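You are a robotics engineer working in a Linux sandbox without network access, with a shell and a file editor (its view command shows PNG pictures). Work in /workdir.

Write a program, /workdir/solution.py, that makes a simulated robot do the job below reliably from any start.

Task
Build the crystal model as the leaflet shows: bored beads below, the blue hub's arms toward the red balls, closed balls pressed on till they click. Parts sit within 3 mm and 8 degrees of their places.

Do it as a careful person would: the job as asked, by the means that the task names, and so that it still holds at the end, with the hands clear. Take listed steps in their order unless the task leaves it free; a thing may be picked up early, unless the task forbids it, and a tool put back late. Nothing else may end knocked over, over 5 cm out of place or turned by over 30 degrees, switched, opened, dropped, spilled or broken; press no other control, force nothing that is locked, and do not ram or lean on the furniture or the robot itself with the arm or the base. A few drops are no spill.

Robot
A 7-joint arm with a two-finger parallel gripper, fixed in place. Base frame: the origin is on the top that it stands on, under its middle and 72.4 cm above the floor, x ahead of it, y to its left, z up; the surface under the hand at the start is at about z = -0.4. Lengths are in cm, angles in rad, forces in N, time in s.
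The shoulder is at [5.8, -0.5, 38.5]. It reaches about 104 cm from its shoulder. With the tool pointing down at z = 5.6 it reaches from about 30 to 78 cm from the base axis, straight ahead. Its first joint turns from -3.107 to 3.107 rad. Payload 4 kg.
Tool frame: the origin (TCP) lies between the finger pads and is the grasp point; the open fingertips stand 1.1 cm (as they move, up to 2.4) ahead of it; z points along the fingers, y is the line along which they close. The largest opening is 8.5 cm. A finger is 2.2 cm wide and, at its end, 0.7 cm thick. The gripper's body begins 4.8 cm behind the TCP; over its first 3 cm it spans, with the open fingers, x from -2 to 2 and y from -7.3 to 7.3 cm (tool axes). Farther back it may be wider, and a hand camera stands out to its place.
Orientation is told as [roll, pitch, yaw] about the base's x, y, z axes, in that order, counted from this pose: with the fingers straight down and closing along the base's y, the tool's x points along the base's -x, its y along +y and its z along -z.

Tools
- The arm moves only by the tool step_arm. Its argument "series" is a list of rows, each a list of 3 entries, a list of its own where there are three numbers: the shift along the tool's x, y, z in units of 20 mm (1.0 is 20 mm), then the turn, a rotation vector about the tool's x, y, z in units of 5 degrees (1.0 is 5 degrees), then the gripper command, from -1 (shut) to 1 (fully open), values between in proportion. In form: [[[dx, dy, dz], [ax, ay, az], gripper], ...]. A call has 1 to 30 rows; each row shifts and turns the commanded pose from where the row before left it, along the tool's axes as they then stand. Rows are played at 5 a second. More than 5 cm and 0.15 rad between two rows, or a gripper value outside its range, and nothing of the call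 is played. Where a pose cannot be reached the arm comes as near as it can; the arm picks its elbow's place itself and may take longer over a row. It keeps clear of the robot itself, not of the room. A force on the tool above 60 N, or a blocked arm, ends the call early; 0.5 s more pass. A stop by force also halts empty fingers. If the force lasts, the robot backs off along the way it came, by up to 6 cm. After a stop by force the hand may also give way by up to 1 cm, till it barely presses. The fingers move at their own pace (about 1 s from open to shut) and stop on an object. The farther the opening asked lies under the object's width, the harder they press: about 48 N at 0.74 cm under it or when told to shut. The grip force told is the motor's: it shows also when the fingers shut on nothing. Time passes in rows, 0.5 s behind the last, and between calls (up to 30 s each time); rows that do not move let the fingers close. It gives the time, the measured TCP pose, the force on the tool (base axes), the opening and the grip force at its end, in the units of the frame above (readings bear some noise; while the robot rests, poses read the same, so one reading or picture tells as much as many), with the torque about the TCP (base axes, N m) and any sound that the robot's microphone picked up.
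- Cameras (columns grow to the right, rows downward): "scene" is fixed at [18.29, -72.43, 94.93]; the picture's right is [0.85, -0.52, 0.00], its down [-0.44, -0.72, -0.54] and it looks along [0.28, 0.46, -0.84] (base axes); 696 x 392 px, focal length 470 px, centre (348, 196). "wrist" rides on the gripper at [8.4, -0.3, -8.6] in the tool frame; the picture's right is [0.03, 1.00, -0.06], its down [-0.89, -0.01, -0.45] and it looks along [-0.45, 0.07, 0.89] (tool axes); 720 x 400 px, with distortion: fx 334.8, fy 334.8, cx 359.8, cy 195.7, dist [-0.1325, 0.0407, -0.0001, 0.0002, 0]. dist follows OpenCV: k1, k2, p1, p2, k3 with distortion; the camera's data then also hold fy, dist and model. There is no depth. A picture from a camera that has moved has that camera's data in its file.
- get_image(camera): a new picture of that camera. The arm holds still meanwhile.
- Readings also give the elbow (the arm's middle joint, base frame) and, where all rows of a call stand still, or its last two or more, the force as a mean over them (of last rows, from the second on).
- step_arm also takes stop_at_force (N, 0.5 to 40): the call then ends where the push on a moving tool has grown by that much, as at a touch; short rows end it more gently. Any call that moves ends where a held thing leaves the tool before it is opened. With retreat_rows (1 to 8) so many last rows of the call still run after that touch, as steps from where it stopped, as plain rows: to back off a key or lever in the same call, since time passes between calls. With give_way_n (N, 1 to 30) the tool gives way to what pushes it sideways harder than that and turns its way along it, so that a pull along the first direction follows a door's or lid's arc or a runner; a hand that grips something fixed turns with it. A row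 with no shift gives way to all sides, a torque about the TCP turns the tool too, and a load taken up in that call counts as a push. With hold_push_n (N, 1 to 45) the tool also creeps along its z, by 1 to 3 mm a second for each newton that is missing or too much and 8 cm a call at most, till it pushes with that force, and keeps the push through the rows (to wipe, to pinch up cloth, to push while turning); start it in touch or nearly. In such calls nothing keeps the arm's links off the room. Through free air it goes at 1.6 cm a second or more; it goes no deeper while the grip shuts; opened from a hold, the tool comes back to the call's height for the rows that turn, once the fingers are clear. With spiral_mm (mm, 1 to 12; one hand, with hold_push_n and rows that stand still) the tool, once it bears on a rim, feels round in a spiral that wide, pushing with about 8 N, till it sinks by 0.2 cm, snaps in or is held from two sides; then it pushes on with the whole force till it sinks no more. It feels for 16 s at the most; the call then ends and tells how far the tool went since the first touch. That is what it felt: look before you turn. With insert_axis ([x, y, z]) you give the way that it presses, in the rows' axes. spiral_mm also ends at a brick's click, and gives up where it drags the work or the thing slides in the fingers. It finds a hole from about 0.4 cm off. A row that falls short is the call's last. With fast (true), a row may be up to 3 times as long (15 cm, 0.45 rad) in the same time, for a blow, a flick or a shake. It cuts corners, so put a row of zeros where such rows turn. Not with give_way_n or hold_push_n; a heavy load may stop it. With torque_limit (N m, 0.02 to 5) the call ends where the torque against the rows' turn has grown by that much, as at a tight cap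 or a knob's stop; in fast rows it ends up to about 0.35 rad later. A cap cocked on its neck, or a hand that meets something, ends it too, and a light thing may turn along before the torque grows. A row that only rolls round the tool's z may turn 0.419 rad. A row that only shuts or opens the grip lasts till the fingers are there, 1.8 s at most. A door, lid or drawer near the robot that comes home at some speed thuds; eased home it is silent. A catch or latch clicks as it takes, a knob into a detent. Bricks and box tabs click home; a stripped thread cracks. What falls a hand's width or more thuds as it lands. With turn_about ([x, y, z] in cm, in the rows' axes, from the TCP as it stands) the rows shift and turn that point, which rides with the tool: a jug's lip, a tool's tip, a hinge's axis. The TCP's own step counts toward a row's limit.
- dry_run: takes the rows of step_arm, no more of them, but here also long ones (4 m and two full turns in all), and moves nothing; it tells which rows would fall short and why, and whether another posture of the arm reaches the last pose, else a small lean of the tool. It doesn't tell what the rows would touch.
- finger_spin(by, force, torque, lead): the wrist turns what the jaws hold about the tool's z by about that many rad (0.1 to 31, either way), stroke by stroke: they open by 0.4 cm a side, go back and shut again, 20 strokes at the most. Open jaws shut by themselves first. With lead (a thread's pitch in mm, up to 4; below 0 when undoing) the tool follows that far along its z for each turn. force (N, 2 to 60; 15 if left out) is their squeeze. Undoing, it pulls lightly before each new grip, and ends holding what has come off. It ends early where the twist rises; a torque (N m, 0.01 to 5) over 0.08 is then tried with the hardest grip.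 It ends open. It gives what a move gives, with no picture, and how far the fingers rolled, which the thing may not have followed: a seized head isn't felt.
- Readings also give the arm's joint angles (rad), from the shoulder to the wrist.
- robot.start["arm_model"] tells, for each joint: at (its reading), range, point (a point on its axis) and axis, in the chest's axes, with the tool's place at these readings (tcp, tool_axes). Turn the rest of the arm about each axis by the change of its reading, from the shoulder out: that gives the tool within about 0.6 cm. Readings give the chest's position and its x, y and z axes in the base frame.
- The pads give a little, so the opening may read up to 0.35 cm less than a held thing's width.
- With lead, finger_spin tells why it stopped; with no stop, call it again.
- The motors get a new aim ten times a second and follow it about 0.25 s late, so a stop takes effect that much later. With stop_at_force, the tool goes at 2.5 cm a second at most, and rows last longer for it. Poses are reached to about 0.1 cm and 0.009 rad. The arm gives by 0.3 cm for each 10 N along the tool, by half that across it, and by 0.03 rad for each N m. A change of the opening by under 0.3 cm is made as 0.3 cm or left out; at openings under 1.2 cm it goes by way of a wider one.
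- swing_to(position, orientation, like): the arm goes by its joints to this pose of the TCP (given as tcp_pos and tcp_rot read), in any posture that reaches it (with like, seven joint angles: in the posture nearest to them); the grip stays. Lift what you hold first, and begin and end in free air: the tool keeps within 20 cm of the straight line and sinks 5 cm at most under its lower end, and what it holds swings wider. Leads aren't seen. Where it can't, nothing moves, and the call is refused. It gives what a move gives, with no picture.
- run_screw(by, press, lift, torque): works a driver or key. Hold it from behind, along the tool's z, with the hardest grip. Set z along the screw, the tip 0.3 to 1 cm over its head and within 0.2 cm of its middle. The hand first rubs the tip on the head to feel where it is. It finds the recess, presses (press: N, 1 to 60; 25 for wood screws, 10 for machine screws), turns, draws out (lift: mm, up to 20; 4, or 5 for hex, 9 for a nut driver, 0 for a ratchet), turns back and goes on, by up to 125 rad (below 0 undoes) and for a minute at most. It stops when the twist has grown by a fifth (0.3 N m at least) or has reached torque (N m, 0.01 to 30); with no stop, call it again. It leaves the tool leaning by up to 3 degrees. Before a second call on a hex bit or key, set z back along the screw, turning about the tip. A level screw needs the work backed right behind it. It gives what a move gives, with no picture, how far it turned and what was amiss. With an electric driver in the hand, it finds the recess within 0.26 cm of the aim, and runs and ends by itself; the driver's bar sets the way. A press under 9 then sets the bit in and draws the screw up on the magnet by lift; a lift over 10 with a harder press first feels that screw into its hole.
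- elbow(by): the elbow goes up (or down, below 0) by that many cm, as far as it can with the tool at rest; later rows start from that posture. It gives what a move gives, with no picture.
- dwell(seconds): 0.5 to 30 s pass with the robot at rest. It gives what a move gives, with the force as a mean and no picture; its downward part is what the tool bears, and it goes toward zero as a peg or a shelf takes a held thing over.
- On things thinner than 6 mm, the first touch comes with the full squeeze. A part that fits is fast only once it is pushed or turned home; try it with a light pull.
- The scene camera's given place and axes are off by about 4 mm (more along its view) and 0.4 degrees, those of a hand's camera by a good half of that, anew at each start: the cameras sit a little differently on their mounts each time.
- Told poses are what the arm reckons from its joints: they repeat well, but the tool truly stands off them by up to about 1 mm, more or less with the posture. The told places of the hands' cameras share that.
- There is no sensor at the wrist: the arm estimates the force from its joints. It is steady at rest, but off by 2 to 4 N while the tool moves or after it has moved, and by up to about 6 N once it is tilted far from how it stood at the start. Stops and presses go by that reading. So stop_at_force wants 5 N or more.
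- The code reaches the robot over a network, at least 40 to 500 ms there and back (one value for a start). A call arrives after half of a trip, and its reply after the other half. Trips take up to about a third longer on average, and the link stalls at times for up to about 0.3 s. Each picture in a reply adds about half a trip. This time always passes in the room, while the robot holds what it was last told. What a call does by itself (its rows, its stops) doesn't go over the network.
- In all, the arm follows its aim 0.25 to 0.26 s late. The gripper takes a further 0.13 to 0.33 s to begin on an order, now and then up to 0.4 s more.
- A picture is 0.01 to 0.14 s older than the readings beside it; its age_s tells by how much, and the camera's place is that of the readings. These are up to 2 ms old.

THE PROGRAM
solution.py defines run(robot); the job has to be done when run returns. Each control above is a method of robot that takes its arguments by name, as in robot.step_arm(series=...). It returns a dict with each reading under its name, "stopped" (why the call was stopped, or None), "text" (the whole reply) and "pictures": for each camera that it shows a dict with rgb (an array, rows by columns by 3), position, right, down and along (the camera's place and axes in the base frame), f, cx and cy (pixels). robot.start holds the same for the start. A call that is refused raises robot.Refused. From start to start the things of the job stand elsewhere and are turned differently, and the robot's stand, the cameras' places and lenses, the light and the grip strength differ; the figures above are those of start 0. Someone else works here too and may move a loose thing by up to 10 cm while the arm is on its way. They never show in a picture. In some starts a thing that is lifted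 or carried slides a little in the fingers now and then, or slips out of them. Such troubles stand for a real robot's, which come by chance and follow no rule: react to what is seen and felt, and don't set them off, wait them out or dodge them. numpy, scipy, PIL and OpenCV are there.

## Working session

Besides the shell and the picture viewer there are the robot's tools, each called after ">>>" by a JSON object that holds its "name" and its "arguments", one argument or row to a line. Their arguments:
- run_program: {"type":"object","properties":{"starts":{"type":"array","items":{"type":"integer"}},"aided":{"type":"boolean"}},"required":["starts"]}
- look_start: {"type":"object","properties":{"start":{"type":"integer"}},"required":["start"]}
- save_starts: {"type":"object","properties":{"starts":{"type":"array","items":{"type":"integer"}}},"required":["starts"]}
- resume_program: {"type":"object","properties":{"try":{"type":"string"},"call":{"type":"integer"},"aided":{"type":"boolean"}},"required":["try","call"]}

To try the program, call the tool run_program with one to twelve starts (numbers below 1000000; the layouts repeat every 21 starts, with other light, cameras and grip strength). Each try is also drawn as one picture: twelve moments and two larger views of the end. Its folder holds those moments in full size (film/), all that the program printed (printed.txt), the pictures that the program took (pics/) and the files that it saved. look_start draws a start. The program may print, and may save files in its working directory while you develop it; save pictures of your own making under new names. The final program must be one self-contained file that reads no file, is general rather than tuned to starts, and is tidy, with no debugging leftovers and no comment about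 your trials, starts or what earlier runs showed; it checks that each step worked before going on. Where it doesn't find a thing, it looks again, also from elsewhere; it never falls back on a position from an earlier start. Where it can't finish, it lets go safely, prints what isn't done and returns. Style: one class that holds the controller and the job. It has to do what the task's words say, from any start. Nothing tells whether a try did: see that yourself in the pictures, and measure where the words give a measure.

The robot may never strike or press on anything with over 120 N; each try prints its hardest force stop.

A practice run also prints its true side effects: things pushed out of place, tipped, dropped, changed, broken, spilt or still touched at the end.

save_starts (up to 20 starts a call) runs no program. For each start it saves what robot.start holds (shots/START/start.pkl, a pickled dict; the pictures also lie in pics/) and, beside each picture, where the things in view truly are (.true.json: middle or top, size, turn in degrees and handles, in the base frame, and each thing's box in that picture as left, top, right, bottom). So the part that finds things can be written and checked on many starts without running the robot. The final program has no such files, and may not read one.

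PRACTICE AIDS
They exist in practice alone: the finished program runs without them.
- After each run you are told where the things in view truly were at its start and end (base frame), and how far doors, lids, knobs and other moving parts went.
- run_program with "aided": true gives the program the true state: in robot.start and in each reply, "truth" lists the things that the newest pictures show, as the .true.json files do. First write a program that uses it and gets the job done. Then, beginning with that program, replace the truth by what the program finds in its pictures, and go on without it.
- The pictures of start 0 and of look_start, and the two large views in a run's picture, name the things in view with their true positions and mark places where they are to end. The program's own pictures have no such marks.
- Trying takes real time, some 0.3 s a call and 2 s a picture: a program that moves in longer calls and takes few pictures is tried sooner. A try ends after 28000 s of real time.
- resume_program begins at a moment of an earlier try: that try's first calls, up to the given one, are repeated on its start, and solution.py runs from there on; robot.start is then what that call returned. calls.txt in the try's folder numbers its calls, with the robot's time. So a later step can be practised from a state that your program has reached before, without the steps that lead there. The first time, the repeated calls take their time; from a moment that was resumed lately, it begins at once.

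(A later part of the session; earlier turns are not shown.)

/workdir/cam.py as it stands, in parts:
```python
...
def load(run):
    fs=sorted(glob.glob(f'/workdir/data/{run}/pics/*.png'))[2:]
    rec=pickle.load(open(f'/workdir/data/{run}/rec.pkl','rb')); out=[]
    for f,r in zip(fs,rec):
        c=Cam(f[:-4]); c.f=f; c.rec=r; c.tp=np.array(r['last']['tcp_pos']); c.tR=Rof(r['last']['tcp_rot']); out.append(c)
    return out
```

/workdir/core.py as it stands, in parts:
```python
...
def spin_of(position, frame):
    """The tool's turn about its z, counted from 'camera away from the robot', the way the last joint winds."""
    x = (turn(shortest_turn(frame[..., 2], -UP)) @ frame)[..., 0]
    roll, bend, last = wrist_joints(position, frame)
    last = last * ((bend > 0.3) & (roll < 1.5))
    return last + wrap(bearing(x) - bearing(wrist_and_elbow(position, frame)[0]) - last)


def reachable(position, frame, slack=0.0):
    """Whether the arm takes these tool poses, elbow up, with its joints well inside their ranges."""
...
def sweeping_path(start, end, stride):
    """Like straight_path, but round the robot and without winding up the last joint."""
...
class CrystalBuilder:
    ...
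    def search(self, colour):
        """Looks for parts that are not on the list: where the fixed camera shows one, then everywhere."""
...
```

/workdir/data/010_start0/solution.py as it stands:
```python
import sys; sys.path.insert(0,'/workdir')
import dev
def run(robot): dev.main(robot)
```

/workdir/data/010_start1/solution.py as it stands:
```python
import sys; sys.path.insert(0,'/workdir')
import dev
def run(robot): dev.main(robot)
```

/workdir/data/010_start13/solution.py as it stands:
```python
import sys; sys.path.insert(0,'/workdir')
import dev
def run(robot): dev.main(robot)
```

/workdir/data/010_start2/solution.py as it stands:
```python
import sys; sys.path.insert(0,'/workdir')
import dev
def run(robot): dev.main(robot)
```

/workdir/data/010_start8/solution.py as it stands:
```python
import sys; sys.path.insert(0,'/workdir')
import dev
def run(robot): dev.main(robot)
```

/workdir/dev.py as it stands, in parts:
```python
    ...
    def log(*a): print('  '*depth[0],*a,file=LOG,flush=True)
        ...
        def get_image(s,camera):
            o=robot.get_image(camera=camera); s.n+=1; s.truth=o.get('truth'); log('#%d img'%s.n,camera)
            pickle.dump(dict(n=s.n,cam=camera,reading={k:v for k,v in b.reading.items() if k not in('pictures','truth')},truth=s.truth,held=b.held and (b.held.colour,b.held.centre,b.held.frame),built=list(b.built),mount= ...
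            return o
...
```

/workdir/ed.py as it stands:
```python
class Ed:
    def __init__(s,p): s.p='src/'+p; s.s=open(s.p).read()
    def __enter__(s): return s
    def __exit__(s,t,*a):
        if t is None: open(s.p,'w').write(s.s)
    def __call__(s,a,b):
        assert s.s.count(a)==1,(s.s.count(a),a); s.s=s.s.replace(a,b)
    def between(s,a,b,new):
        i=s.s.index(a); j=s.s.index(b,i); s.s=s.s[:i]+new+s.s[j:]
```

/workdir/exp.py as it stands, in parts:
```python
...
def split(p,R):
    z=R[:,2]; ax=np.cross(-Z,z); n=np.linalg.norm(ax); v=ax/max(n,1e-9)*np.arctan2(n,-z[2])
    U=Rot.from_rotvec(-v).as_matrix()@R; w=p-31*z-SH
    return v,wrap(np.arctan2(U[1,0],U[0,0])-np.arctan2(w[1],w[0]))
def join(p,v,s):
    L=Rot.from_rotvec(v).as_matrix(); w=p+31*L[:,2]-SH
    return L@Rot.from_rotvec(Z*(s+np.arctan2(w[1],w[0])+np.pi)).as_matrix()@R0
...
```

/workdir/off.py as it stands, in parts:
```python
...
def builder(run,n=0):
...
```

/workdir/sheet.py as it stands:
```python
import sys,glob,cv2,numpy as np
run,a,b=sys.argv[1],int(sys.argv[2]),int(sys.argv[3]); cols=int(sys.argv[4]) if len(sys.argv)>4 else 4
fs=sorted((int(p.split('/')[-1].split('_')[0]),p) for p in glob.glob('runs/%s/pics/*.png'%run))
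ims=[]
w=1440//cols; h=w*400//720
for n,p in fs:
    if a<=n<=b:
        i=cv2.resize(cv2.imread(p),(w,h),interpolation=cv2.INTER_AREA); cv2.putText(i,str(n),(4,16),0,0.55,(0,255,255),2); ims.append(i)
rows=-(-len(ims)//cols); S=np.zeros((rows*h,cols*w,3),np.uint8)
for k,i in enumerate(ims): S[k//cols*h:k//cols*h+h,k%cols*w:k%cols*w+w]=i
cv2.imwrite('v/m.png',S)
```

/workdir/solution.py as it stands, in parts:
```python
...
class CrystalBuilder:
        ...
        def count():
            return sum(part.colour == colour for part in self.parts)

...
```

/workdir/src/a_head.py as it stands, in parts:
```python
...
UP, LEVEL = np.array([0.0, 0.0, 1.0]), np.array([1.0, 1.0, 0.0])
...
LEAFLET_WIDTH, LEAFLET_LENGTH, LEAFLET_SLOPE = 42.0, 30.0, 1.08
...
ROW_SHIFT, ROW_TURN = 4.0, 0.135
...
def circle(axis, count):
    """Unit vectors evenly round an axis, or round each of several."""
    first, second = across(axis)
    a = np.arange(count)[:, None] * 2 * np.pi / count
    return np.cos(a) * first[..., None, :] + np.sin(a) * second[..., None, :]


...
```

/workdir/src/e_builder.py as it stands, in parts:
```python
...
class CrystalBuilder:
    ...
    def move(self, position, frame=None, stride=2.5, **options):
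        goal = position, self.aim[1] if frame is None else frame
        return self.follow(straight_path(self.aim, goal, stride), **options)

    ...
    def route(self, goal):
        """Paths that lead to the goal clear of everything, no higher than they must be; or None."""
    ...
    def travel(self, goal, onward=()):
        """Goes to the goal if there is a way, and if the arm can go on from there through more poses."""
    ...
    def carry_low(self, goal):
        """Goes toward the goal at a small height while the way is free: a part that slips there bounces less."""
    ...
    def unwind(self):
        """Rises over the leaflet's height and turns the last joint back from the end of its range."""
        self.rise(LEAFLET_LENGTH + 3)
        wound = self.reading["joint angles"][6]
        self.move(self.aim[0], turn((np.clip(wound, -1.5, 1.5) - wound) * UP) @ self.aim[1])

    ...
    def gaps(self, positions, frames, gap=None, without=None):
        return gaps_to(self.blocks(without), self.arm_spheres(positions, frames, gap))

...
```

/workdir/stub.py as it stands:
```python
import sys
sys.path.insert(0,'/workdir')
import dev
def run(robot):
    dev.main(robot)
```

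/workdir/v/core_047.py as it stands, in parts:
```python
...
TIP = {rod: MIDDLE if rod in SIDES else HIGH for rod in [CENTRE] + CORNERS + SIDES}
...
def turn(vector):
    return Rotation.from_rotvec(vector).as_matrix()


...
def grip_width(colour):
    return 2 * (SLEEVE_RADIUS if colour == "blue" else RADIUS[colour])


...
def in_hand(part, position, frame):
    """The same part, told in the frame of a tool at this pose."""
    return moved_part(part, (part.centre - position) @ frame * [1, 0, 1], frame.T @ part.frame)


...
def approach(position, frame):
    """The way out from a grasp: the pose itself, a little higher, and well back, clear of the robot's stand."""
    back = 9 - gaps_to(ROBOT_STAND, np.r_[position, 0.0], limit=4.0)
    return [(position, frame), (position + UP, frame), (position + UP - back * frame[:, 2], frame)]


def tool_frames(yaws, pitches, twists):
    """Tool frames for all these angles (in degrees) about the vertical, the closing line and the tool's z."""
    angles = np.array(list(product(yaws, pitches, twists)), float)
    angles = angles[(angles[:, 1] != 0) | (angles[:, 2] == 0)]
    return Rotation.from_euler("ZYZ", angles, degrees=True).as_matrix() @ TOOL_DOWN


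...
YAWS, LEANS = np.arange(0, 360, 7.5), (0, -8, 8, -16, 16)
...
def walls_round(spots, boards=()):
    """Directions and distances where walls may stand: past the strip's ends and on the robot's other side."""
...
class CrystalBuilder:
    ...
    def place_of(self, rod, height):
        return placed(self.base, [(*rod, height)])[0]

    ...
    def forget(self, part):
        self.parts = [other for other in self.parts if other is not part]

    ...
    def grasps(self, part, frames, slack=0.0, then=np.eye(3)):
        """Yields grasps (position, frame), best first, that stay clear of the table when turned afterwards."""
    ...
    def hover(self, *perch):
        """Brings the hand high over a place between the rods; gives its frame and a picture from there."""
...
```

View /workdir/v/m628.png

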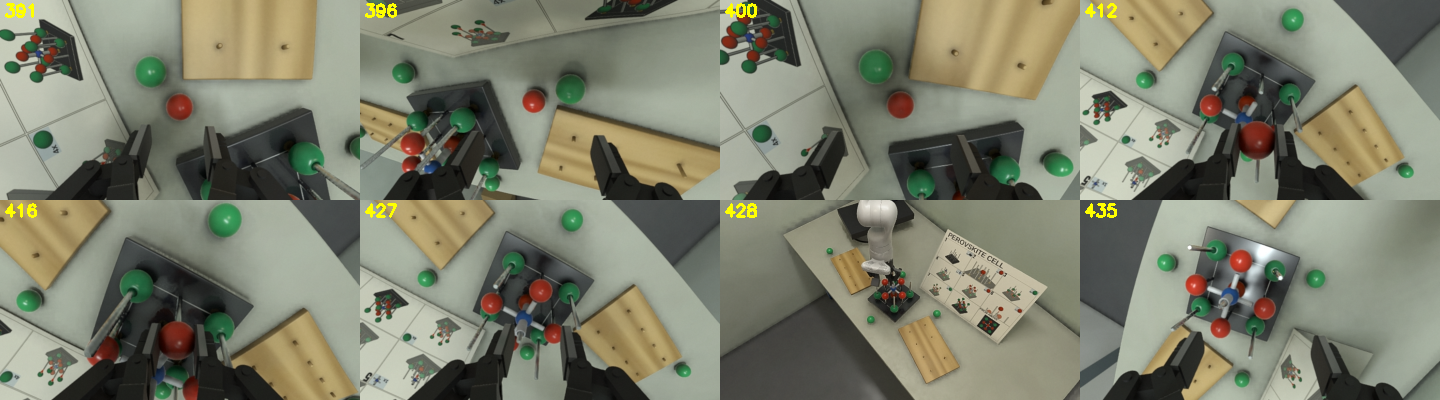

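View /workdir/v/m633.png

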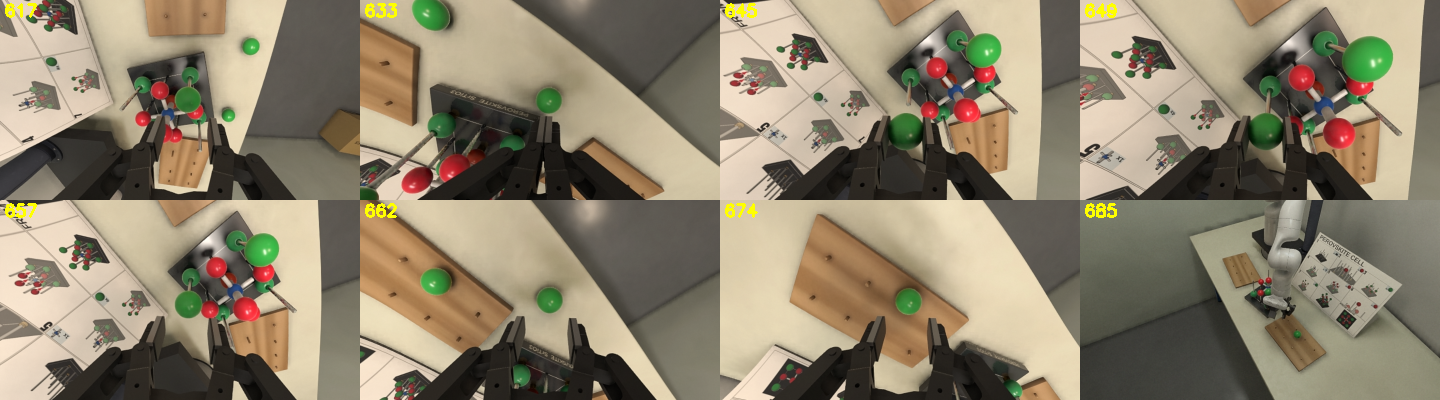

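```bash
cd /workdir && python sheet.py 047_start628 225 392 6; cp v/m.png v/m628.png; cat > cl.py <<'E'
import sys
run,a,b=sys.argv[1],int(sys.argv[2]),int(sys.argv[3]); n=0; last=0
for l in open('runs/%s/calls.txt'%run):
    w=l.split()
    if not w[0].isdigit(): continue
    if w[3]!='dry_run': n+=1
    if a<=n<=b: print('%s(%d) %.1f %s;'%(w[0],n,float(w[1])-last,w[3][:4]),end=' ')
    last=float(w[1])
print()
E
python cl.py 047_start633 1 30; ls runs/047_start633/pics/*.png | head -8 | tr '\n' ' '; head -5 runs/047_start633/calls.txt
```

```text
1(1) 0.9 step; 2(2) 2.2 step; 3(3) 0.3 get_; 4(4) 2.1 elbo; 5(4) 0.3 dry_; 6(5) 2.4 step; 7(6) 2.4 step; 8(7) 2.2 step; 9(8) 2.2 step; 10(9) 0.3 get_; 11(9) 0.5 dry_; 12(10) 2.1 step; 13(11) 1.8 step; 14(12) 0.3 get_; 15(12) 0.5 dry_; 16(13) 1.9 step; 17(14) 1.9 step; 18(15) 0.3 get_; 19(15) 0.4 dry_; 20(16) 2.4 step; 21(17) 2.5 step; 22(18) 1.7 elbo; 23(19) 0.3 get_; 24(19) 0.5 dry_; 25(20) 2.4 step; 26(21) 1.5 elbo; 27(22) 0.3 get_; 28(22) 0.5 dry_; 29(23) 2.1 step; 30(24) 2.0 step; 31(25) 0.3 get_; 32(25) 0.5 dry_; 33(26) 2.4 step; 34(27) 2.3 step; 35(28) 2.2 step; 36(29) 2.3 step; 37(30) 2.0 elbo; 
runs/047_start633/pics/000_scene.png runs/047_start633/pics/000_wrist.png runs/047_start633/pics/003_scene.png runs/047_start633/pics/011_wrist.png runs/047_start633/pics/016_wrist.png runs/047_start633/pics/021_wrist.png runs/047_start633/pics/027_wrist.png runs/047_start633/pics/032_wrist.png 1 0.9 s step_arm
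2 3.1 s step_arm
3 3.4 s get_image
4 5.5 s elbow
5 5.8 s dry_run
```

View /workdir/v/m628.png

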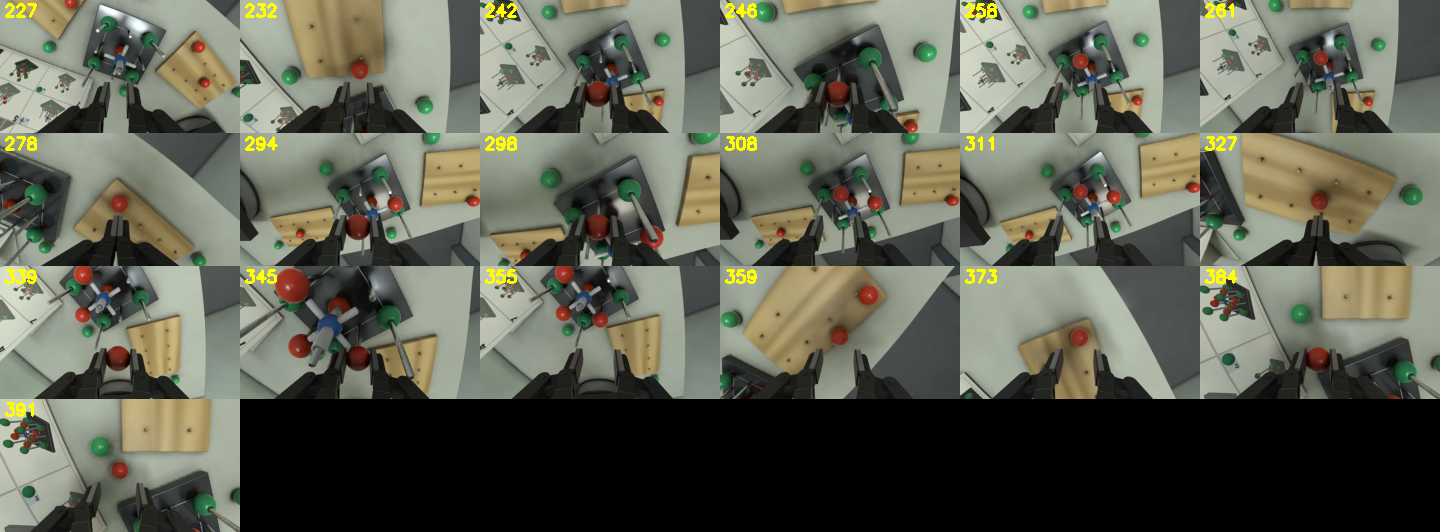

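```bash
cd /workdir && cat > cl.py <<'E'
"""cl.py RUN FROM TO: the calls between two picture numbers"""
import sys,glob
run,a,b=sys.argv[1],int(sys.argv[2]),int(sys.argv[3]); n=0; last=0
pics=iter(sorted(k for k in (int(p.split('/')[-1].split('_')[0]) for p in glob.glob('runs/%s/pics/*.png'%run)) if k))
for l in open('runs/%s/calls.txt'%run):
    w=l.split()
    if w[3]=='get_image': n=next(pics,9999)
    if a<=n<b or n==b and w[3]=='get_image': print('%s %.1f %s;'%(w[0],float(w[1])-last,'PIC%d'%n if w[3]=='get_image' else w[3][:4]),end=' ')
    last=float(w[1])
print()
E
python cl.py 047_start633 633 674; python cl.py 047_start628 359 384; grep -l "slipped" runs/*/log.txt | wc -l; cat job3.py
```

```text
581 0.3 PIC633; 582 2.1 step; 583 2.7 step; 584 1.2 step; 585 1.8 step; 586 1.0 step; 587 1.4 step; 588 0.5 dry_; 589 2.0 step; 590 2.1 step; 591 1.5 step; 592 0.3 PIC645; 593 1.7 step; 594 1.2 step; 595 2.3 step; 596 0.3 PIC649; 597 1.7 step; 598 1.0 step; 599 1.1 step; 600 1.0 step; 601 1.0 step; 602 1.4 step; 603 1.2 step; 604 0.3 PIC657; 605 0.8 dry_; 606 1.2 step; 607 2.8 step; 608 1.9 step; 609 0.3 PIC662; 610 2.2 step; 611 2.8 step; 612 1.2 step; 613 1.6 step; 614 1.0 step; 615 1.4 step; 616 0.4 dry_; 617 2.1 step; 618 1.8 step; 619 0.5 dry_; 620 2.0 step; 621 0.3 PIC674; 
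321 0.0 PIC359; 322 1.1 step; 323 2.8 step; 324 0.9 step; 325 1.4 step; 326 1.6 step; 327 0.9 step; 328 0.3 dry_; 329 1.6 step; 330 2.4 step; 331 0.5 dry_; 332 1.8 step; 333 1.9 step; 334 0.1 PIC373; 335 1.2 step; 336 2.6 step; 337 1.0 step; 338 1.4 step; 339 0.9 step; 340 1.3 step; 341 0.2 dry_; 342 0.7 step; 343 2.5 step; 344 0.7 step; 345 0.1 PIC384; 
20
"""Drop test, for development only: how far does a ball roll that is let go at a given speed and height?"""
import numpy as np, core as K
from numpy.linalg import norm
def job(b,log,true):
    b.persist(b.survey); rng=np.random.default_rng(1); n=0
    for trial in range(90):
        if n>=48: break
        try:
            parts=[p for p in b.parts if p.colour!='blue' and norm(p.centre-b.base[:3])>19 and 24<norm((p.centre-K.SHOULDER)[:2])<70 and p.failures<3]
            if not parts: parts=[p for p in b.parts if p.colour!='blue' and p.failures<3]
            if not parts: break
            part=parts[rng.integers(len(parts))]; part.failures+=1
            if not K.well_seen(part): b.inspect(part)
            if not b.pick(part,b.grasps(part,K.ALL_GRASPS)): continue
            stride,h=[(4,19),(1.4,19),(1.4,7.5),(4,7.5)][n%4]
            mid,along=K.strip_of(b.spots); frame=b.aim[1]
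            for _ in range(300):
                spot=b.spots[rng.integers(len(b.spots))]; way=K.unit((b.base[:3]-spot)*K.LEVEL)
                f=K.turn(rng.uniform(0,6.28)*K.UP)@K.TOOL_DOWN
                a=spot+(h+1.2)*K.UP-way*stride*4; z=spot+(h+1.2)*K.UP+way*stride*2
                path=np.linspace(a,z,7)[1:],np.tile(f,(6,1,1))
                if K.reachable(*path).all() and b.gaps(*path).min()>1.5 and b.gaps(a,f).min()>1.5 and b.travel((a,f)): break
            else:
                b.put_down(frame); continue
            b.picture(); before=[tuple(t['centre']) for t in b.robot.truth]
            rows=b.rows(list(zip(*path)))
            for r in rows[2:]: r[2]=0.3
            colour=b.held.colour; b.held=None; b.gap=5.5
            b.reading=b.robot.step_arm(series=rows); b.aim=b.pose(); b.view=None
            b.robot.dwell(seconds=6); b.look()
            new=[t for t in b.robot.truth if colour in t['name'] and tuple(t['centre']) not in before]
            if before and new:
                t=max(new,key=lambda t:min(norm(np.subtract(t['centre'],c)) for c in before)); c=np.array(t['centre'])
                log('DROP',stride*5,h,'along %.0f side %.0f z %.0f'%((c-spot)@way,(c-spot)@np.cross(K.UP,way),c[2]),len(new))
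                if c[2]>-3 and all(norm(p.centre-c)>2 for p in b.parts): b.parts.append(K.new_part(colour,c,True))
            else: log('DROP',stride*5,h,'unseen')
            n+=1
        except RuntimeError as e:
            log('!!',e)
            try: b.recover()
            except RuntimeError: pass
```

```bash
cd /workdir && cat > sl.py <<'E'
import glob,re
for f in sorted(glob.glob('runs/*/log.txt')):
    L=open(f).read().split('\n')
    for i,l in enumerate(L):
        if '!! a part slipped' in l and '!!' not in L[i-1]:
            calls=[x.strip() for x in L[max(0,i-14):i] if re.match(r'\s*#\d+ t\d',x)]
            def pos(c): m=re.match(r'#\d+ t(\d+) (\d+) (\[[^]]*\]).* g ([-\d.]+) ([\d.]+)',c); return 't%s n%s %s g%s'%(m[1],m[2],[round(v) for v in eval(m[3])],m[4])
            print(f[5:17],' | '.join(pos(c) for c in calls[-4:-1]))
E
python sl.py
```

```text
023_start110 t338 n2 [30, -35, 13] g1.15 | t340 n1 [30, -35, 13] g3.04 | t341 n1 [30, -35, 13] g0.0
023_start110 t824 n1 [29, -23, 5] g3.19 | t825 n2 [29, -23, 10] g3.19 | t826 n5 [29, -23, 10] g0.0
023_start112 t299 n3 [62, 21, 15] g1.16 | t300 n1 [62, 21, 15] g3.04 | t302 n1 [62, 21, 15] g0.0
024_start220 t3470 n1 [20, -40, 2] g3.23 | t3471 n1 [20, -40, 3] g3.23 | t3472 n3 [20, -40, 8] g0.0
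026_start300 t550 n3 [12, -33, 8] g2.92 | t551 n3 [12, -33, 14] g2.92 | t553 n11 [27, -28, 17] g0.0
027_start312 t175 n3 [9, -34, 10] g3.28 | t177 n4 [9, -34, 20] g3.28 | t180 n12 [45, -5, 20] g0.0
027_start314 t406 n1 [83, -19, 7] g1.15 | t408 n3 [82, -19, 12] g1.15 | t409 n11 [64, -21, 15] g0.0
027_start318 t118 n4 [19, 12, 20] g3.33 | t120 n9 [42, 34, 20] g3.33 | t121 n4 [42, 34, 10] g0.0
030_start400 t486 n3 [6, -19, 9] g3.36 | t488 n7 [13, -42, 7] g3.36 | t490 n3 [13, -40, 2] g0.0
030_start407 t148 n1 [37, -8, 18] g3.32 | t150 n8 [37, -8, 16] g3.32 | t151 n3 [37, -8, 14] g0.56
030_start408 t194 n1 [87, -34, 3] g3.24 | t196 n2 [84, -33, 7] g3.24 | t198 n5 [84, -33, 16] g0.0
033_start506 t604 n1 [11, -26, 4] g2.94 | t606 n3 [11, -26, 9] g2.94 | t608 n3 [19, -30, 9] g0.0
033_start507 t380 n1 [11, 49, 3] g3.16 | t381 n1 [11, 49, 4] g3.16 | t382 n3 [10, 50, 9] g0.0
033_start509 t261 n1 [85, -24, 7] g1.17 | t262 n1 [85, -23, 8] g1.17 | t263 n3 [83, -23, 13] g0.0
034_start519 t110 n1 [42, -21, 2] g3.08 | t111 n1 [42, -21, 3] g3.08 | t113 n2 [42, -21, 8] g0.0
038_start610 t646 n1 [53, -23, 8] g2.83 | t650 n2 [53, -20, 3] g2.83 | t652 n9 [53, -20, 2] g0.0
039_start408 t465 n8 [71, -37, 9] g2.92 | t467 n7 [63, -29, 9] g2.92 | t469 n2 [63, -29, 6] g0.0
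039_start408 t590 n1 [65, -40, 4] g3.31 | t591 n2 [65, -40, 9] g3.31 | t592 n6 [65, -35, 9] g0.0
039_start408 t615 n2 [67, -42, 9] g3.28 | t617 n4 [67, -41, 19] g3.28 | t618 n8 [60, -33, 19] g0.0
039_start507 t445 n1 [28, 73, 4] g2.83 | t446 n3 [27, 72, 8] g2.83 | t448 n7 [25, 67, 8] g0.0
039_start610 t434 n1 [59, -37, 4] g2.95 | t435 n3 [59, -37, 9] g2.48 | t437 n3 [58, -37, 9] g0.0
043_start617 t681 n1 [6, -31, 4] g2.96 | t682 n2 [5, -31, 9] g2.96 | t685 n9 [32, -16, 10] g0.0
044_start617 t854 n1 [56, 21, 4] g2.83 | t855 n3 [56, 21, 9] g2.83 | t857 n5 [52, 5, 10] g0.0
044_start617 t1178 n8 [51, 11, 15] g3.33 | t1181 n8 [56, 5, 15] g3.33 | t1185 n7 [60, -2, 15] g0.0
```

```bash
cd /workdir && cat > stub5.py <<'E'
import numpy as np
def run(robot):
    s=robot.start; print(s['clock'],s['tcp_pos'],s['tcp_rot'],s['finger_gap'],str(s['stopped'])[:90],s.get('heard'))
    seen=[]
    for k in range(10):
        o=robot.get_image(camera='wrist' if k%2==0 else 'scene')
        seen.append((o.get('clock'),[(t['name'],t['centre']) for t in o['truth'] if 'ball' in t['name']]))
    flat=[tuple(c) for _,l in seen for _,c in l]
    for t,l in seen: print(t,[(n,c) for n,c in l if flat.count(tuple(c))<2])
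    print(robot.dwell(seconds=0.5)['clock'])
E
cp stub5.py solution.py
```

```text
(no output)
```

>>> {"name": "resume_program", "arguments": {
  "try": "047_start633",
  "call": 617,
  "aided": true
}}

```text
start 633: the program ran to its end; ended at 871 s after 11 calls; force stops 0; side effects: xt green ball3 on the floor; picture: runs/048_start633/film.png
truly, at the start (base frame, cm): crystal model base middle [26.5, 28.6, 7.1], turned 102.0 degrees; green bead middle [28.8, 3.2, 2.6], turned -144.0 degrees; green bead middle [16.5, 11.1, 1.4], turned -79.0 degrees; green bead middle [39.1, -6.9, 1.4], turned -39.0 degrees; green bead middle [23.8, -3.8, 2.6], turned 104.0 degrees; red bead middle [38.9, 4.8, 1.2], turned -166.0 degrees; blue hub middle [40.6, 53.9, 3.5], turned -111.0 degrees; green ball middle [31.5, 16.8, 1.5], turned 95.0 degrees; green ball middle [39.9, 23.7, 1.5], turned 5.0 degrees; green ball middle [34.2, 52.0, 2.7], turned -73.0 degrees; green ball middle [42.2, 40.1, 1.5], turned -171.0 degrees; red ball middle [36.4, 13.0, 2.5], turned -62.0 degrees; red ball middle [23.8, 64.3, 2.5], turned 125.0 degrees; red ball middle [27.9, 73.5, 1.3], turned 4.0 degrees; red ball middle [28.7, 41.9, 2.5], turned 130.0 degrees; red ball middle [18.9, 68.0, 1.3], turned 29.0 degrees
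truly, at the end (base frame, cm): crystal model base middle [26.5, 28.6, 7.1], turned 102.0 degrees; green bead middle [30.3, 34.5, 4.3], turned -107.0 degrees; green bead middle [22.7, 22.7, 4.3], turned -92.0 degrees; green bead middle [20.6, 32.4, 4.3], turned 65.0 degrees; green bead middle [32.4, 24.8, 4.3], turned 59.0 degrees; blue hub middle [26.5, 28.7, 9.2], turned -77.0 degrees; green ball middle [30.3, 34.6, 14.3], turned 123.0 degrees; green ball middle [20.6, 32.4, 14.3], turned 35.0 degrees; green ball middle [34.2, 52.0, 2.7], turned -73.0 degrees; red ball middle [25.4, 33.5, 9.3], turned -9.0 degrees; red ball middle [21.6, 27.6, 9.3], turned 46.0 degrees; red ball middle [27.6, 23.8, 9.3], turned 111.0 degrees; red ball middle [26.5, 28.6, 14.3], turned 115.0 degrees; peg board middle [28.8, 54.3, 0.9], turned 92.0 degrees
864.9 [42.27, 40.11, 23.89] [0.005, 0.0, -2.36] 0.0 stopped in row 6: the held thing left the tool; the commanded pose is now the measured one thud
None [('green ball', [54.6, 39.1, -26.0]), ('red ball', [31.4, 29.7, 9.3])]
None [('green ball', [52.5, 53.0, -70.3])]
None [('green ball', [48.3, 74.3, -70.1])]
None []
None []
None []
None []
None []
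None []
None []
870.7
```

>>> {"name": "resume_program", "arguments": {
  "try": "047_start628",
  "call": 329,
  "aided": true
}}

```text
start 628: the program ran to its end; ended at 390 s after 11 calls; force stops 0; side effects: xt red ball3 on the floor; picture: runs/049_start628/film.png
truly, at the start (base frame, cm): crystal model base middle [48.5, -7.8, 6.5], turned 22.0 degrees; green bead middle [39.2, -14.6, 0.9], turned -151.0 degrees; green bead middle [19.6, -29.9, 0.9], turned 115.0 degrees; green bead middle [29.9, -3.5, 0.9], turned -67.0 degrees; green bead middle [70.0, -18.0, 0.9], turned -147.0 degrees; red bead middle [25.0, -29.0, 0.6], turned 54.0 degrees; blue hub middle [76.0, -4.2, 4.1], turned 146.0 degrees; green ball middle [8.5, -25.0, 0.9], turned 45.0 degrees; green ball middle [54.0, -21.4, 0.9], turned -124.0 degrees; green ball middle [64.1, 5.5, 0.9], turned 17.0 degrees; green ball middle [38.4, 1.6, 0.9], turned -147.0 degrees; red ball middle [34.8, -22.2, 1.9], turned -125.0 degrees; red ball middle [23.3, -17.9, 1.9], turned -117.0 degrees; red ball middle [64.6, -8.6, 1.9], turned -124.0 degrees; red ball middle [77.9, -12.2, 1.9], turned 179.0 degrees; red ball middle [85.5, -10.6, 1.9], turned 11.0 degrees
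truly, at the end (base frame, cm): crystal model base middle [48.5, -7.8, 6.5], turned 22.0 degrees; green bead middle [51.4, -1.3, 3.7], turned -124.0 degrees; green bead middle [55.0, -10.7, 3.7], turned 171.0 degrees; green bead middle [42.1, -5.1, 3.7], turned -67.0 degrees; green bead middle [45.7, -14.3, 3.7], turned -128.0 degrees; red bead middle [48.6, -7.8, 3.7], turned 115.0 degrees; blue hub middle [48.5, -7.8, 8.6], turned 110.0 degrees; green ball middle [8.5, -25.0, 0.9], turned 45.0 degrees; green ball middle [54.0, -21.4, 0.9], turned -124.0 degrees; green ball middle [64.1, 5.5, 0.9], turned 17.0 degrees; green ball middle [38.4, 1.6, 0.9], turned -147.0 degrees; red ball middle [46.7, -3.2, 8.8], turned 11.0 degrees; red ball middle [43.9, -9.7, 8.8], turned -63.0 degrees; red ball middle [53.2, -6.0, 8.8], turned -118.0 degrees; red ball middle [85.5, -10.6, 1.9], turned 11.0 degrees; peg board middle [75.5, -5.5, 1.0], turned -1.0 degrees
387.3 [63.69, -12.95, 9.41] [0.0, 0.135, -2.124] 0.0 stopped in row 4: the held thing left the tool; the commanded pose is now the measured one None
None [('red ball', [54.2, -27.4, 0.8])]
None [('red ball', [53.3, -30.5, -2.6])]
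None [('red ball', [52.6, -33.5, -21.3])]
None [('red ball', [51.8, -36.6, -60.0])]
None [('red ball', [53.0, -34.8, -60.7])]
None [('red ball', [54.6, -31.8, -63.4])]
None [('red ball', [57.4, -29.3, -67.7])]
None [('red ball', [60.5, -27.9, -69.9])]
None [('red ball', [63.8, -28.1, -70.7])]
None [('red ball', [67.7, -29.1, -71.2])]
389.8
```

```bash
cd /workdir && cp v/core_047.py solution.py; grep -h DROP runs/*/log.txt | awk '$4=="along"{d=sqrt($5*$5+$7*$7); k=$2"_"$3; a[k]=a[k]" "($9<-3?"F":sprintf("%d",d))} END{for(k in a)print k,a[k]}'
```

```text
(no output)
```

```bash
cd /workdir; ls data | head -30; cat > sl2.py <<'E'
import glob,re,numpy as np
n=0
for f in sorted(glob.glob('runs/*/log.txt')):
    last=None; out=[]
    for l in open(f):
        if '< pick True' in l: last='p'; n+=1
        m=re.search(r'LOAD \[([^]]*)\] lean (\d+)',l)
        if m:
            c=np.array(m[1].split(),float)
            if last is not None and not isinstance(last,str) and np.linalg.norm(c-last)>0.3: out.append('%s L%s'%((c-last).round(1),m[2]))
            last=c if isinstance(last,str) else None
    if out: print(f[5:17],*out)
print(n)
E
python sl2.py | cut -c1-200
```

```text
005_start0
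006_start0
007_start0
007_start1
007_start14
007_start2
007_start3
007_start8
008_start0
010_start0
010_start1
010_start12
010_start13
010_start14
010_start18
010_start2
010_start8
cal_025_start213.pkl
cal_026_start220.pkl
cal_026_start300.pkl
cal_026_start301.pkl
cal_026_start302.pkl
cal_026_start303.pkl
cal_026_start305.pkl
cal_026_start306.pkl
cal_026_start307.pkl
holes.pkl
009_start5/l [-0.2 -0.   0.4] L8 [-0.2 -0.   0.5] L0
023_start110 [-0.3 -0.   0.2] L12 [-0.2  0.   0.2] L0 [-0.2  0.   0.2] L40 [-0.3  0.   0.4] L16 [-0.2 -0.1  0.2] L0
024_start213 [ 0.   0.2 -0.3] L0 [-0.2  0.1  0.2] L16
024_start216 [-0.2 -0.   0.3] L24
024_start224 [-0.7  0.   0.6] L48
025_start213 [ 0.  -0.  -0.6] L0
026_start302 [ 0.   0.  -0.4] L0
026_start307 [-0.1 -0.   0.3] L0
027_start308 [ 2.6 -0.  -2.4] L48 [ 0.   0.  -0.5] L0
027_start309 [-4.4 -0.   5.3] L40
027_start311 [-0.2 -0.   0.3] L24
027_start315 [-1.3  0.   2. ] L32
027_start319 [ 0.  -0.   0.9] L0
030_start400 [ 0.   0.  -0.4] L24
030_start409 [-0.2 -0.   0.2] L24
033_start502 [ 0.4  0.  -0.2] L0
033_start507 [ 0.1 -0.1 -0.3] L0
033_start513 [-0.3 -0.   0.2] L32
034_start506 [-0.2 -0.1  0.2] L24
034_start509 [ 0.  -0.  -0.5] L0
034_start519 [ 0.   0.  -0.3] L0 [-0.   0.  -0.4] L0
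039_start507 [ 0.2 -0.  -0.4] L16
044_start617 [ 0.   0.  -0.4] L0
1564
```

```bash
cd /workdir && cat > sl3.py <<'E'
import glob,re,pickle,os,numpy as np
def recs(d):
    out=[]
    if os.path.exists(d+'/rec.pkl'):
        f=open(d+'/rec.pkl','rb')
        try:
            while 1: out.append(pickle.load(f))
        except Exception: pass
    return out
for f in sorted(glob.glob('runs/*/log.txt')):
    L=open(f).read().split('\n'); R=None
    for i,l in enumerate(L):
        if '!! a part slipped' in l and '!!' not in L[i-1]:
            R=R or recs(f[:-8])
            c=[x.strip() for x in L[max(0,i-14):i] if re.match(r'\s*#\d+ t\d',x)][-2]
            m=re.match(r'#(\d+) t(\d+) (\d+) (\[[^]]*\]) (\[[^]]*\])',c); n=int(m[1]); p=np.array(eval(m[4])); rot=eval(m[5])
            before=[(t['name'],np.array(t['centre'])) for r in R if r['n']<n for t in r['truth'] or []]
            new=[(r['n'],t['name'],np.array(t['centre'])) for r in R if r['n']>n for t in r['truth'] or [] if t['centre'][2]<5.5 and re.search('ball|bead|hub',t['name']) and not r['held']
                 and np.linalg.norm((np.array(t['centre'])-r['base'][:3])[:2])>7.5 and all(np.linalg.norm(q-t['centre'])>0.3 for a,q in before if a==t['name'])] if R and 'base' in R[0] else []
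            print(f[5:17],p.round(0),'lean %.0f'%np.degrees(np.hypot(*rot[:2])),(new[0][0]-n,new[0][1],(new[0][2]-p*[1,1,0]).round(0)) if new else None)
E
python sl3.py 2>&1 | tail -30
```

```text
023_start110 [ 30. -35.  13.] lean 0 (174, 'red ball', array([ 0., -1.,  1.]))
023_start110 [ 29. -23.  10.] lean 0 (6, 'green ball', array([1., 2., 2.]))
023_start112 [62. 21. 15.] lean 0 (159, 'red ball', array([  3., -24.,   1.]))
024_start220 [ 20. -40.   8.] lean 0 (5, 'green ball', array([-3., -5.,  1.]))
026_start300 [ 27. -28.  17.] lean 0 (5, 'red ball', array([ -2., -10.,   0.]))
027_start312 [45. -5. 20.] lean 0 (2, 'green bead', array([ 34., -43., -71.]))
027_start314 [ 64. -21.  15.] lean 16 (2, 'blue hub', array([4., 1., 3.]))
027_start318 [42. 34. 10.] lean 24 (6, 'green bead', array([-1., -5.,  1.]))
030_start400 [ 13. -40.   2.] lean 24 (6, 'green ball', array([-23., -21., -71.]))
030_start407 [37. -8. 14.] lean 8 (47, 'green bead', array([ -7., -17.,   1.]))
030_start408 [ 84. -33.  16.] lean 32 (2, 'green bead', array([ 12., -21.,   1.]))
033_start506 [ 19. -30.   9.] lean 0 (2, 'red ball', array([-2., -0.,  2.]))
033_start507 [10. 50.  9.] lean 16 (2, 'green bead', array([  5., -16.,   2.]))
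033_start509 [ 83. -23.  13.] lean 24 (2, 'blue hub', array([ 6., -0.,  2.]))
034_start519 [ 42. -21.   8.] lean 0 (4, 'green bead', array([-0.,  2.,  1.]))
038_start610 [ 53. -20.   2.] lean 24 (10, 'red ball', array([ 0., -2.,  1.]))
039_start408 [ 63. -29.   6.] lean 48 (10, 'red ball', array([-5., -3.,  1.]))
039_start408 [ 65. -35.   9.] lean 0 (5, 'green ball', array([ 5., -5.,  2.]))
039_start408 [ 60. -33.  19.] lean 21 (5, 'green ball', array([-5., -6.,  1.]))
039_start507 [25. 67.  8.] lean 11 (2, 'red ball', array([ 7., 18.,  1.]))
039_start610 [ 58. -37.   9.] lean 0 (7, 'red ball', array([  6.,  -4., -71.]))
043_start617 [ 32. -16.  10.] lean 0 (2, 'red ball', array([3., 2., 1.]))
044_start617 [52.  5. 10.] lean 0 (7, 'red ball', array([ 0., 14.,  1.]))
044_start617 [60. -2. 15.] lean 63 (2, 'green ball', array([-15.,   6.,   1.]))
```

```bash
cd /workdir && cat off.py; cat > /tmp/e.py <<'E'
from ed import Ed
with Ed('e_builder.py') as r:
    r('def route(self, goal):','def route(self, goal, margin=MARGIN):')
    r('(0, 10, 15, 20, 24, 28, 32, 36, 42)','(0, *SKIMS, 10, 15, 20, 22, 24, 28, 32, 36, 42)')
    r('least = 2.2 if height < LEAFLET_LENGTH else np.minimum(2.2, self.gaps(*start) - 1)','least = margin if height < LEAFLET_LENGTH else np.minimum(margin, self.gaps(*start) - 1)')
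    r('def travel(self, goal, onward=()):','def travel(self, goal, onward=(), margin=MARGIN):')
    r('paths = self.route(goal)\n','paths = self.route(goal, margin)\n')
    r.between('    def carry_low(','    def unwind(','''    def carry_low(self, goal):
        """Skims to a spot near the goal and far from the table's open side: a part that falls there stays on."""
        stops = []
        for height, aside in product(SKIMS, [0 * UP, *16 * circle(UP, 8)]):
            start, end = ((p * LEVEL + max(self.aim[0][2], self.table + height) * UP, f) for p, f in (self.aim, goal))
            positions, frames = sweeping_path(start, (end[0] + aside, end[1]), 2.0)
            free = reachable(positions, frames, 0.1) & (self.gaps(positions + UP, frames).min(axis=1) > MARGIN)
            rows_left = np.maximum(norm(positions - end[0], axis=1) / ROW_SHIFT,
                                   np.abs(spin_of(positions, frames) - spin_of(*goal)) / ROW_TURN)
            costs = rows_left + height + 0.15 * np.arange(len(free)) - positions @ self.walls[-1][0]
            stops += [(costs[k], k, positions[k], frames[k]) for k in range(np.argmin([*free, False]))]
        _, steps, *stop = min(stops, key=lambda stop: stop[0], default=(0, 0))
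        if steps > 1:
            self.travel(stop, margin=MARGIN - 1.2)

''')
    r('''        self.move(low)
        self.move(back)
        return True
''','''        self.move(low)
        self.move(back + 2.2 * frame[:, 2] if frame[2, 2] < -0.9 else back)
        return True
''')
with Ed('a_head.py') as r:
    r('''# The sides that a part''','''# The room that the hand keeps on its way, and the heights at which it skims over the loose parts.
MARGIN, SKIMS = 2.2, (7.7, 8.8)
# The sides that a part''')
E
PYTHONPATH=. python /tmp/e.py; sh build.sh; ls runs | cut -c1-3 | uniq -c | tr '\n' ' '
```

```text
"""A builder rebuilt offline from a run's log, with the parts at their true places at a given call."""
from ds import *
import re
from numpy import array
def builder(run,n=0):
    R=recs('runs/'+run); line=[l for l in open('runs/%s/log.txt'%run) if 'leaflet' in l and 'boards' in l][-1]
    b=K.CrystalBuilder.__new__(K.CrystalBuilder)
    r=next(r for r in R if r.n>=n and 'survey' not in r.stack and r.truth and r.base is not None)
    b.leaflet=eval(re.search('leaflet (.*) boards',line)[1]); b.boards=eval(re.search('boards (.*) spots',line)[1])
    b.table,b.base,b.built,b.held,b.camera,b.reading,b.aim,b.gap,b.setbacks=r.table,r.base,r.built,None,r.camera,r.reading,(r.p,r.R),8.5,0
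    loose=lambda r:[t for t in r.truth if t['name'].split()[0] in K.RADIUS and -3<t['centre'][2]<6 and norm((t['centre']-b.base[:3])[:2])>8]
    b.parts=[K.new_part(t['name'].split()[0],np.array(t['centre']),False) for t in loose(r)]
    places=np.array([t['centre'] for t in loose(next(r for r in R if r.truth and r.cam=='wrist'))])
    b.places=places; b.spots,b.walls=K.spots_among([*places,K.SHOULDER],b.table),K.walls_round(places)
    b.used_spots=[]; b.sight=K.unit([-0.45,0.07,0.89]); return b
      1 002       1 004       1 005       1 006       6 007       1 008       1 009       2 022       2 023       8 024       1 025       8 026      12 027       1 029      11 030       1 031       2 032      12 033       8 034       2 035       2 036       9 037       1 038       6 039       1 040       1 041      12 042       2 043       1 044       1 045       1 046      12 047       1 048       1 049 
```

```bash
cd /workdir && cat > t47.py <<'E'
import sys,importlib.util,time
if len(sys.argv)>1:
    sp=importlib.util.spec_from_file_location('core',sys.argv[1]); m=importlib.util.module_from_spec(sp); sys.modules['core']=m; sp.loader.exec_module(m)
from off import *
from itertools import islice
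A=np.linspace(-1.5,1.5,31)
def ploss(h,d): return np.mean(np.exp(-max(d,1)/np.cos(A)/(1.3*max(h,0)+1.5)))*3/6.28
tot=[]
for run in sorted(glob.glob('runs/033_*'))[:10]:
    b=builder(run[5:],0); b.walls=K.walls_round(b.places,b.boards); inward=b.walls[-1][0]; edge=min(b.places@inward)-7
    trace=[]
    def follow(path,**kw):
        P=list(zip(*path)); trace.extend([p for p,_ in P]+[P[-1][0]]*3); b.aim=P[-1]; return True
    b.follow=follow; b.raise_elbow=lambda:None; b.look=lambda:None; b.check_base=lambda v:None
    b.robot=K.Record(dry_run=lambda series:(trace.extend([b.aim[0]]*2),{})[1])
    cpu=0
    for colour,kind,rod,height in K.PLACES:
        part=min((p for p in b.parts if p.colour==colour),key=lambda p:(kind=='bead')*norm(p.centre)+norm(p.centre-b.base[:3]),default=None)
        if part is not None:
          b.held=None; b.reading=dict(finger_gap=8.5)
          g=next(b.grasps(part,K.tool_frames(K.YAWS,K.LEANS[:3],[0])),None) if colour!='blue' else None
          b.forget(part)
          if g:
            b.held=K.in_hand(part,*g); w=K.grip_width(colour); b.reading=dict(finger_gap=w); b.aim=g; trace.clear()
            _,(low,_),(back,_)=K.approach(*g); b.move(low); b.move(back+2.2*g[1][:,2]*hasattr(K,'SKIMS'))
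            h=K.TIP[rod]-b.held.centre[2]-K.THROAT if kind=='bead' else height
            yaws=b.base[3]+np.radians(np.arange(0,360,3)); t=time.process_time()
            try: b.hover(b.place_of(rod,h),K.turn(yaws[:,None]*K.UP)@b.held.frame.T,b.held.centre,(w,w+K.RELEASE))
            except RuntimeError as e: print(run,e,kind,rod); trace.clear()
            if trace:
                T=np.array(trace); r=[ploss(p[2]-b.table-2.7,p@inward-edge) for p in T]; hi=T[:,2]>13
                tot.append((len(T)/5,hi.sum()/5,sum(r)/5,np.sum(np.array(r)*hi)/5,np.mean(r)*100,time.process_time()-t))
        b.built.append((colour,rod,height))
print(len(tot),'time, high time, risk x s, of it high, mean risk %, cpu',np.mean(tot,axis=0).round(3).tolist())
E
(python t47.py v/core_047.py > /tmp/a.txt 2>&1 &); python t47.py; sleep 3; cat /tmp/a.txt
```

```text
119 time, high time, risk x s, of it high, mean risk %, cpu [7.371, 2.659, 0.353, 0.265, 4.821, 0.427]
119 time, high time, risk x s, of it high, mean risk %, cpu [6.706, 2.788, 0.525, 0.359, 7.756, 0.261]
```

```bash
cd /workdir && cp stub.py solution.py; cat > moved.py <<'E'
"""moved.py NNN: loose parts whose true place changed between pictures although they were not the one in hand"""
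from ds import *
import sys
for d in sorted(glob.glob('runs/%s_*'%sys.argv[1])):
    R=recs(d); known=[]; out=[]; puts=[np.array(m.split(),float) for m in __import__('re').findall(r'PUT <\w+ \[([^]]*)\]',open(d+'/log.txt').read())]
    for r in R:
        for t in r.truth or []:
            c=np.array(t['centre'])
            if t['name'].split()[0] not in K.RADIUS or c[2]>5.6: continue
            if r.base is not None and norm((c-r.base[:3])[:2])<8: continue
            if all(norm(c-k)>0.35 for k in known):
                if 'survey' not in r.stack and all(norm(c-p)>1.0 for p in puts) and norm(c-r.p)>3.5: out.append('#%d %s %s'%(r.n,t['name'],c.round(0)))
                known.append(c)
    print(d[5:],out)
E
python moved.py 034
```

```text
034_start506 ['#115 green bead [ 20. -14.   1.]']
034_start509 ['#75 green bead [38. -5.  1.]']
034_start514 []
034_start515 ['#144 green bead [  1. -26.   2.]']
034_start516 []
034_start517 []
034_start518 ['#395 red ball [97. 24.  1.]']
034_start519 ['#91 green bead [ 42. -19.   1.]']
```

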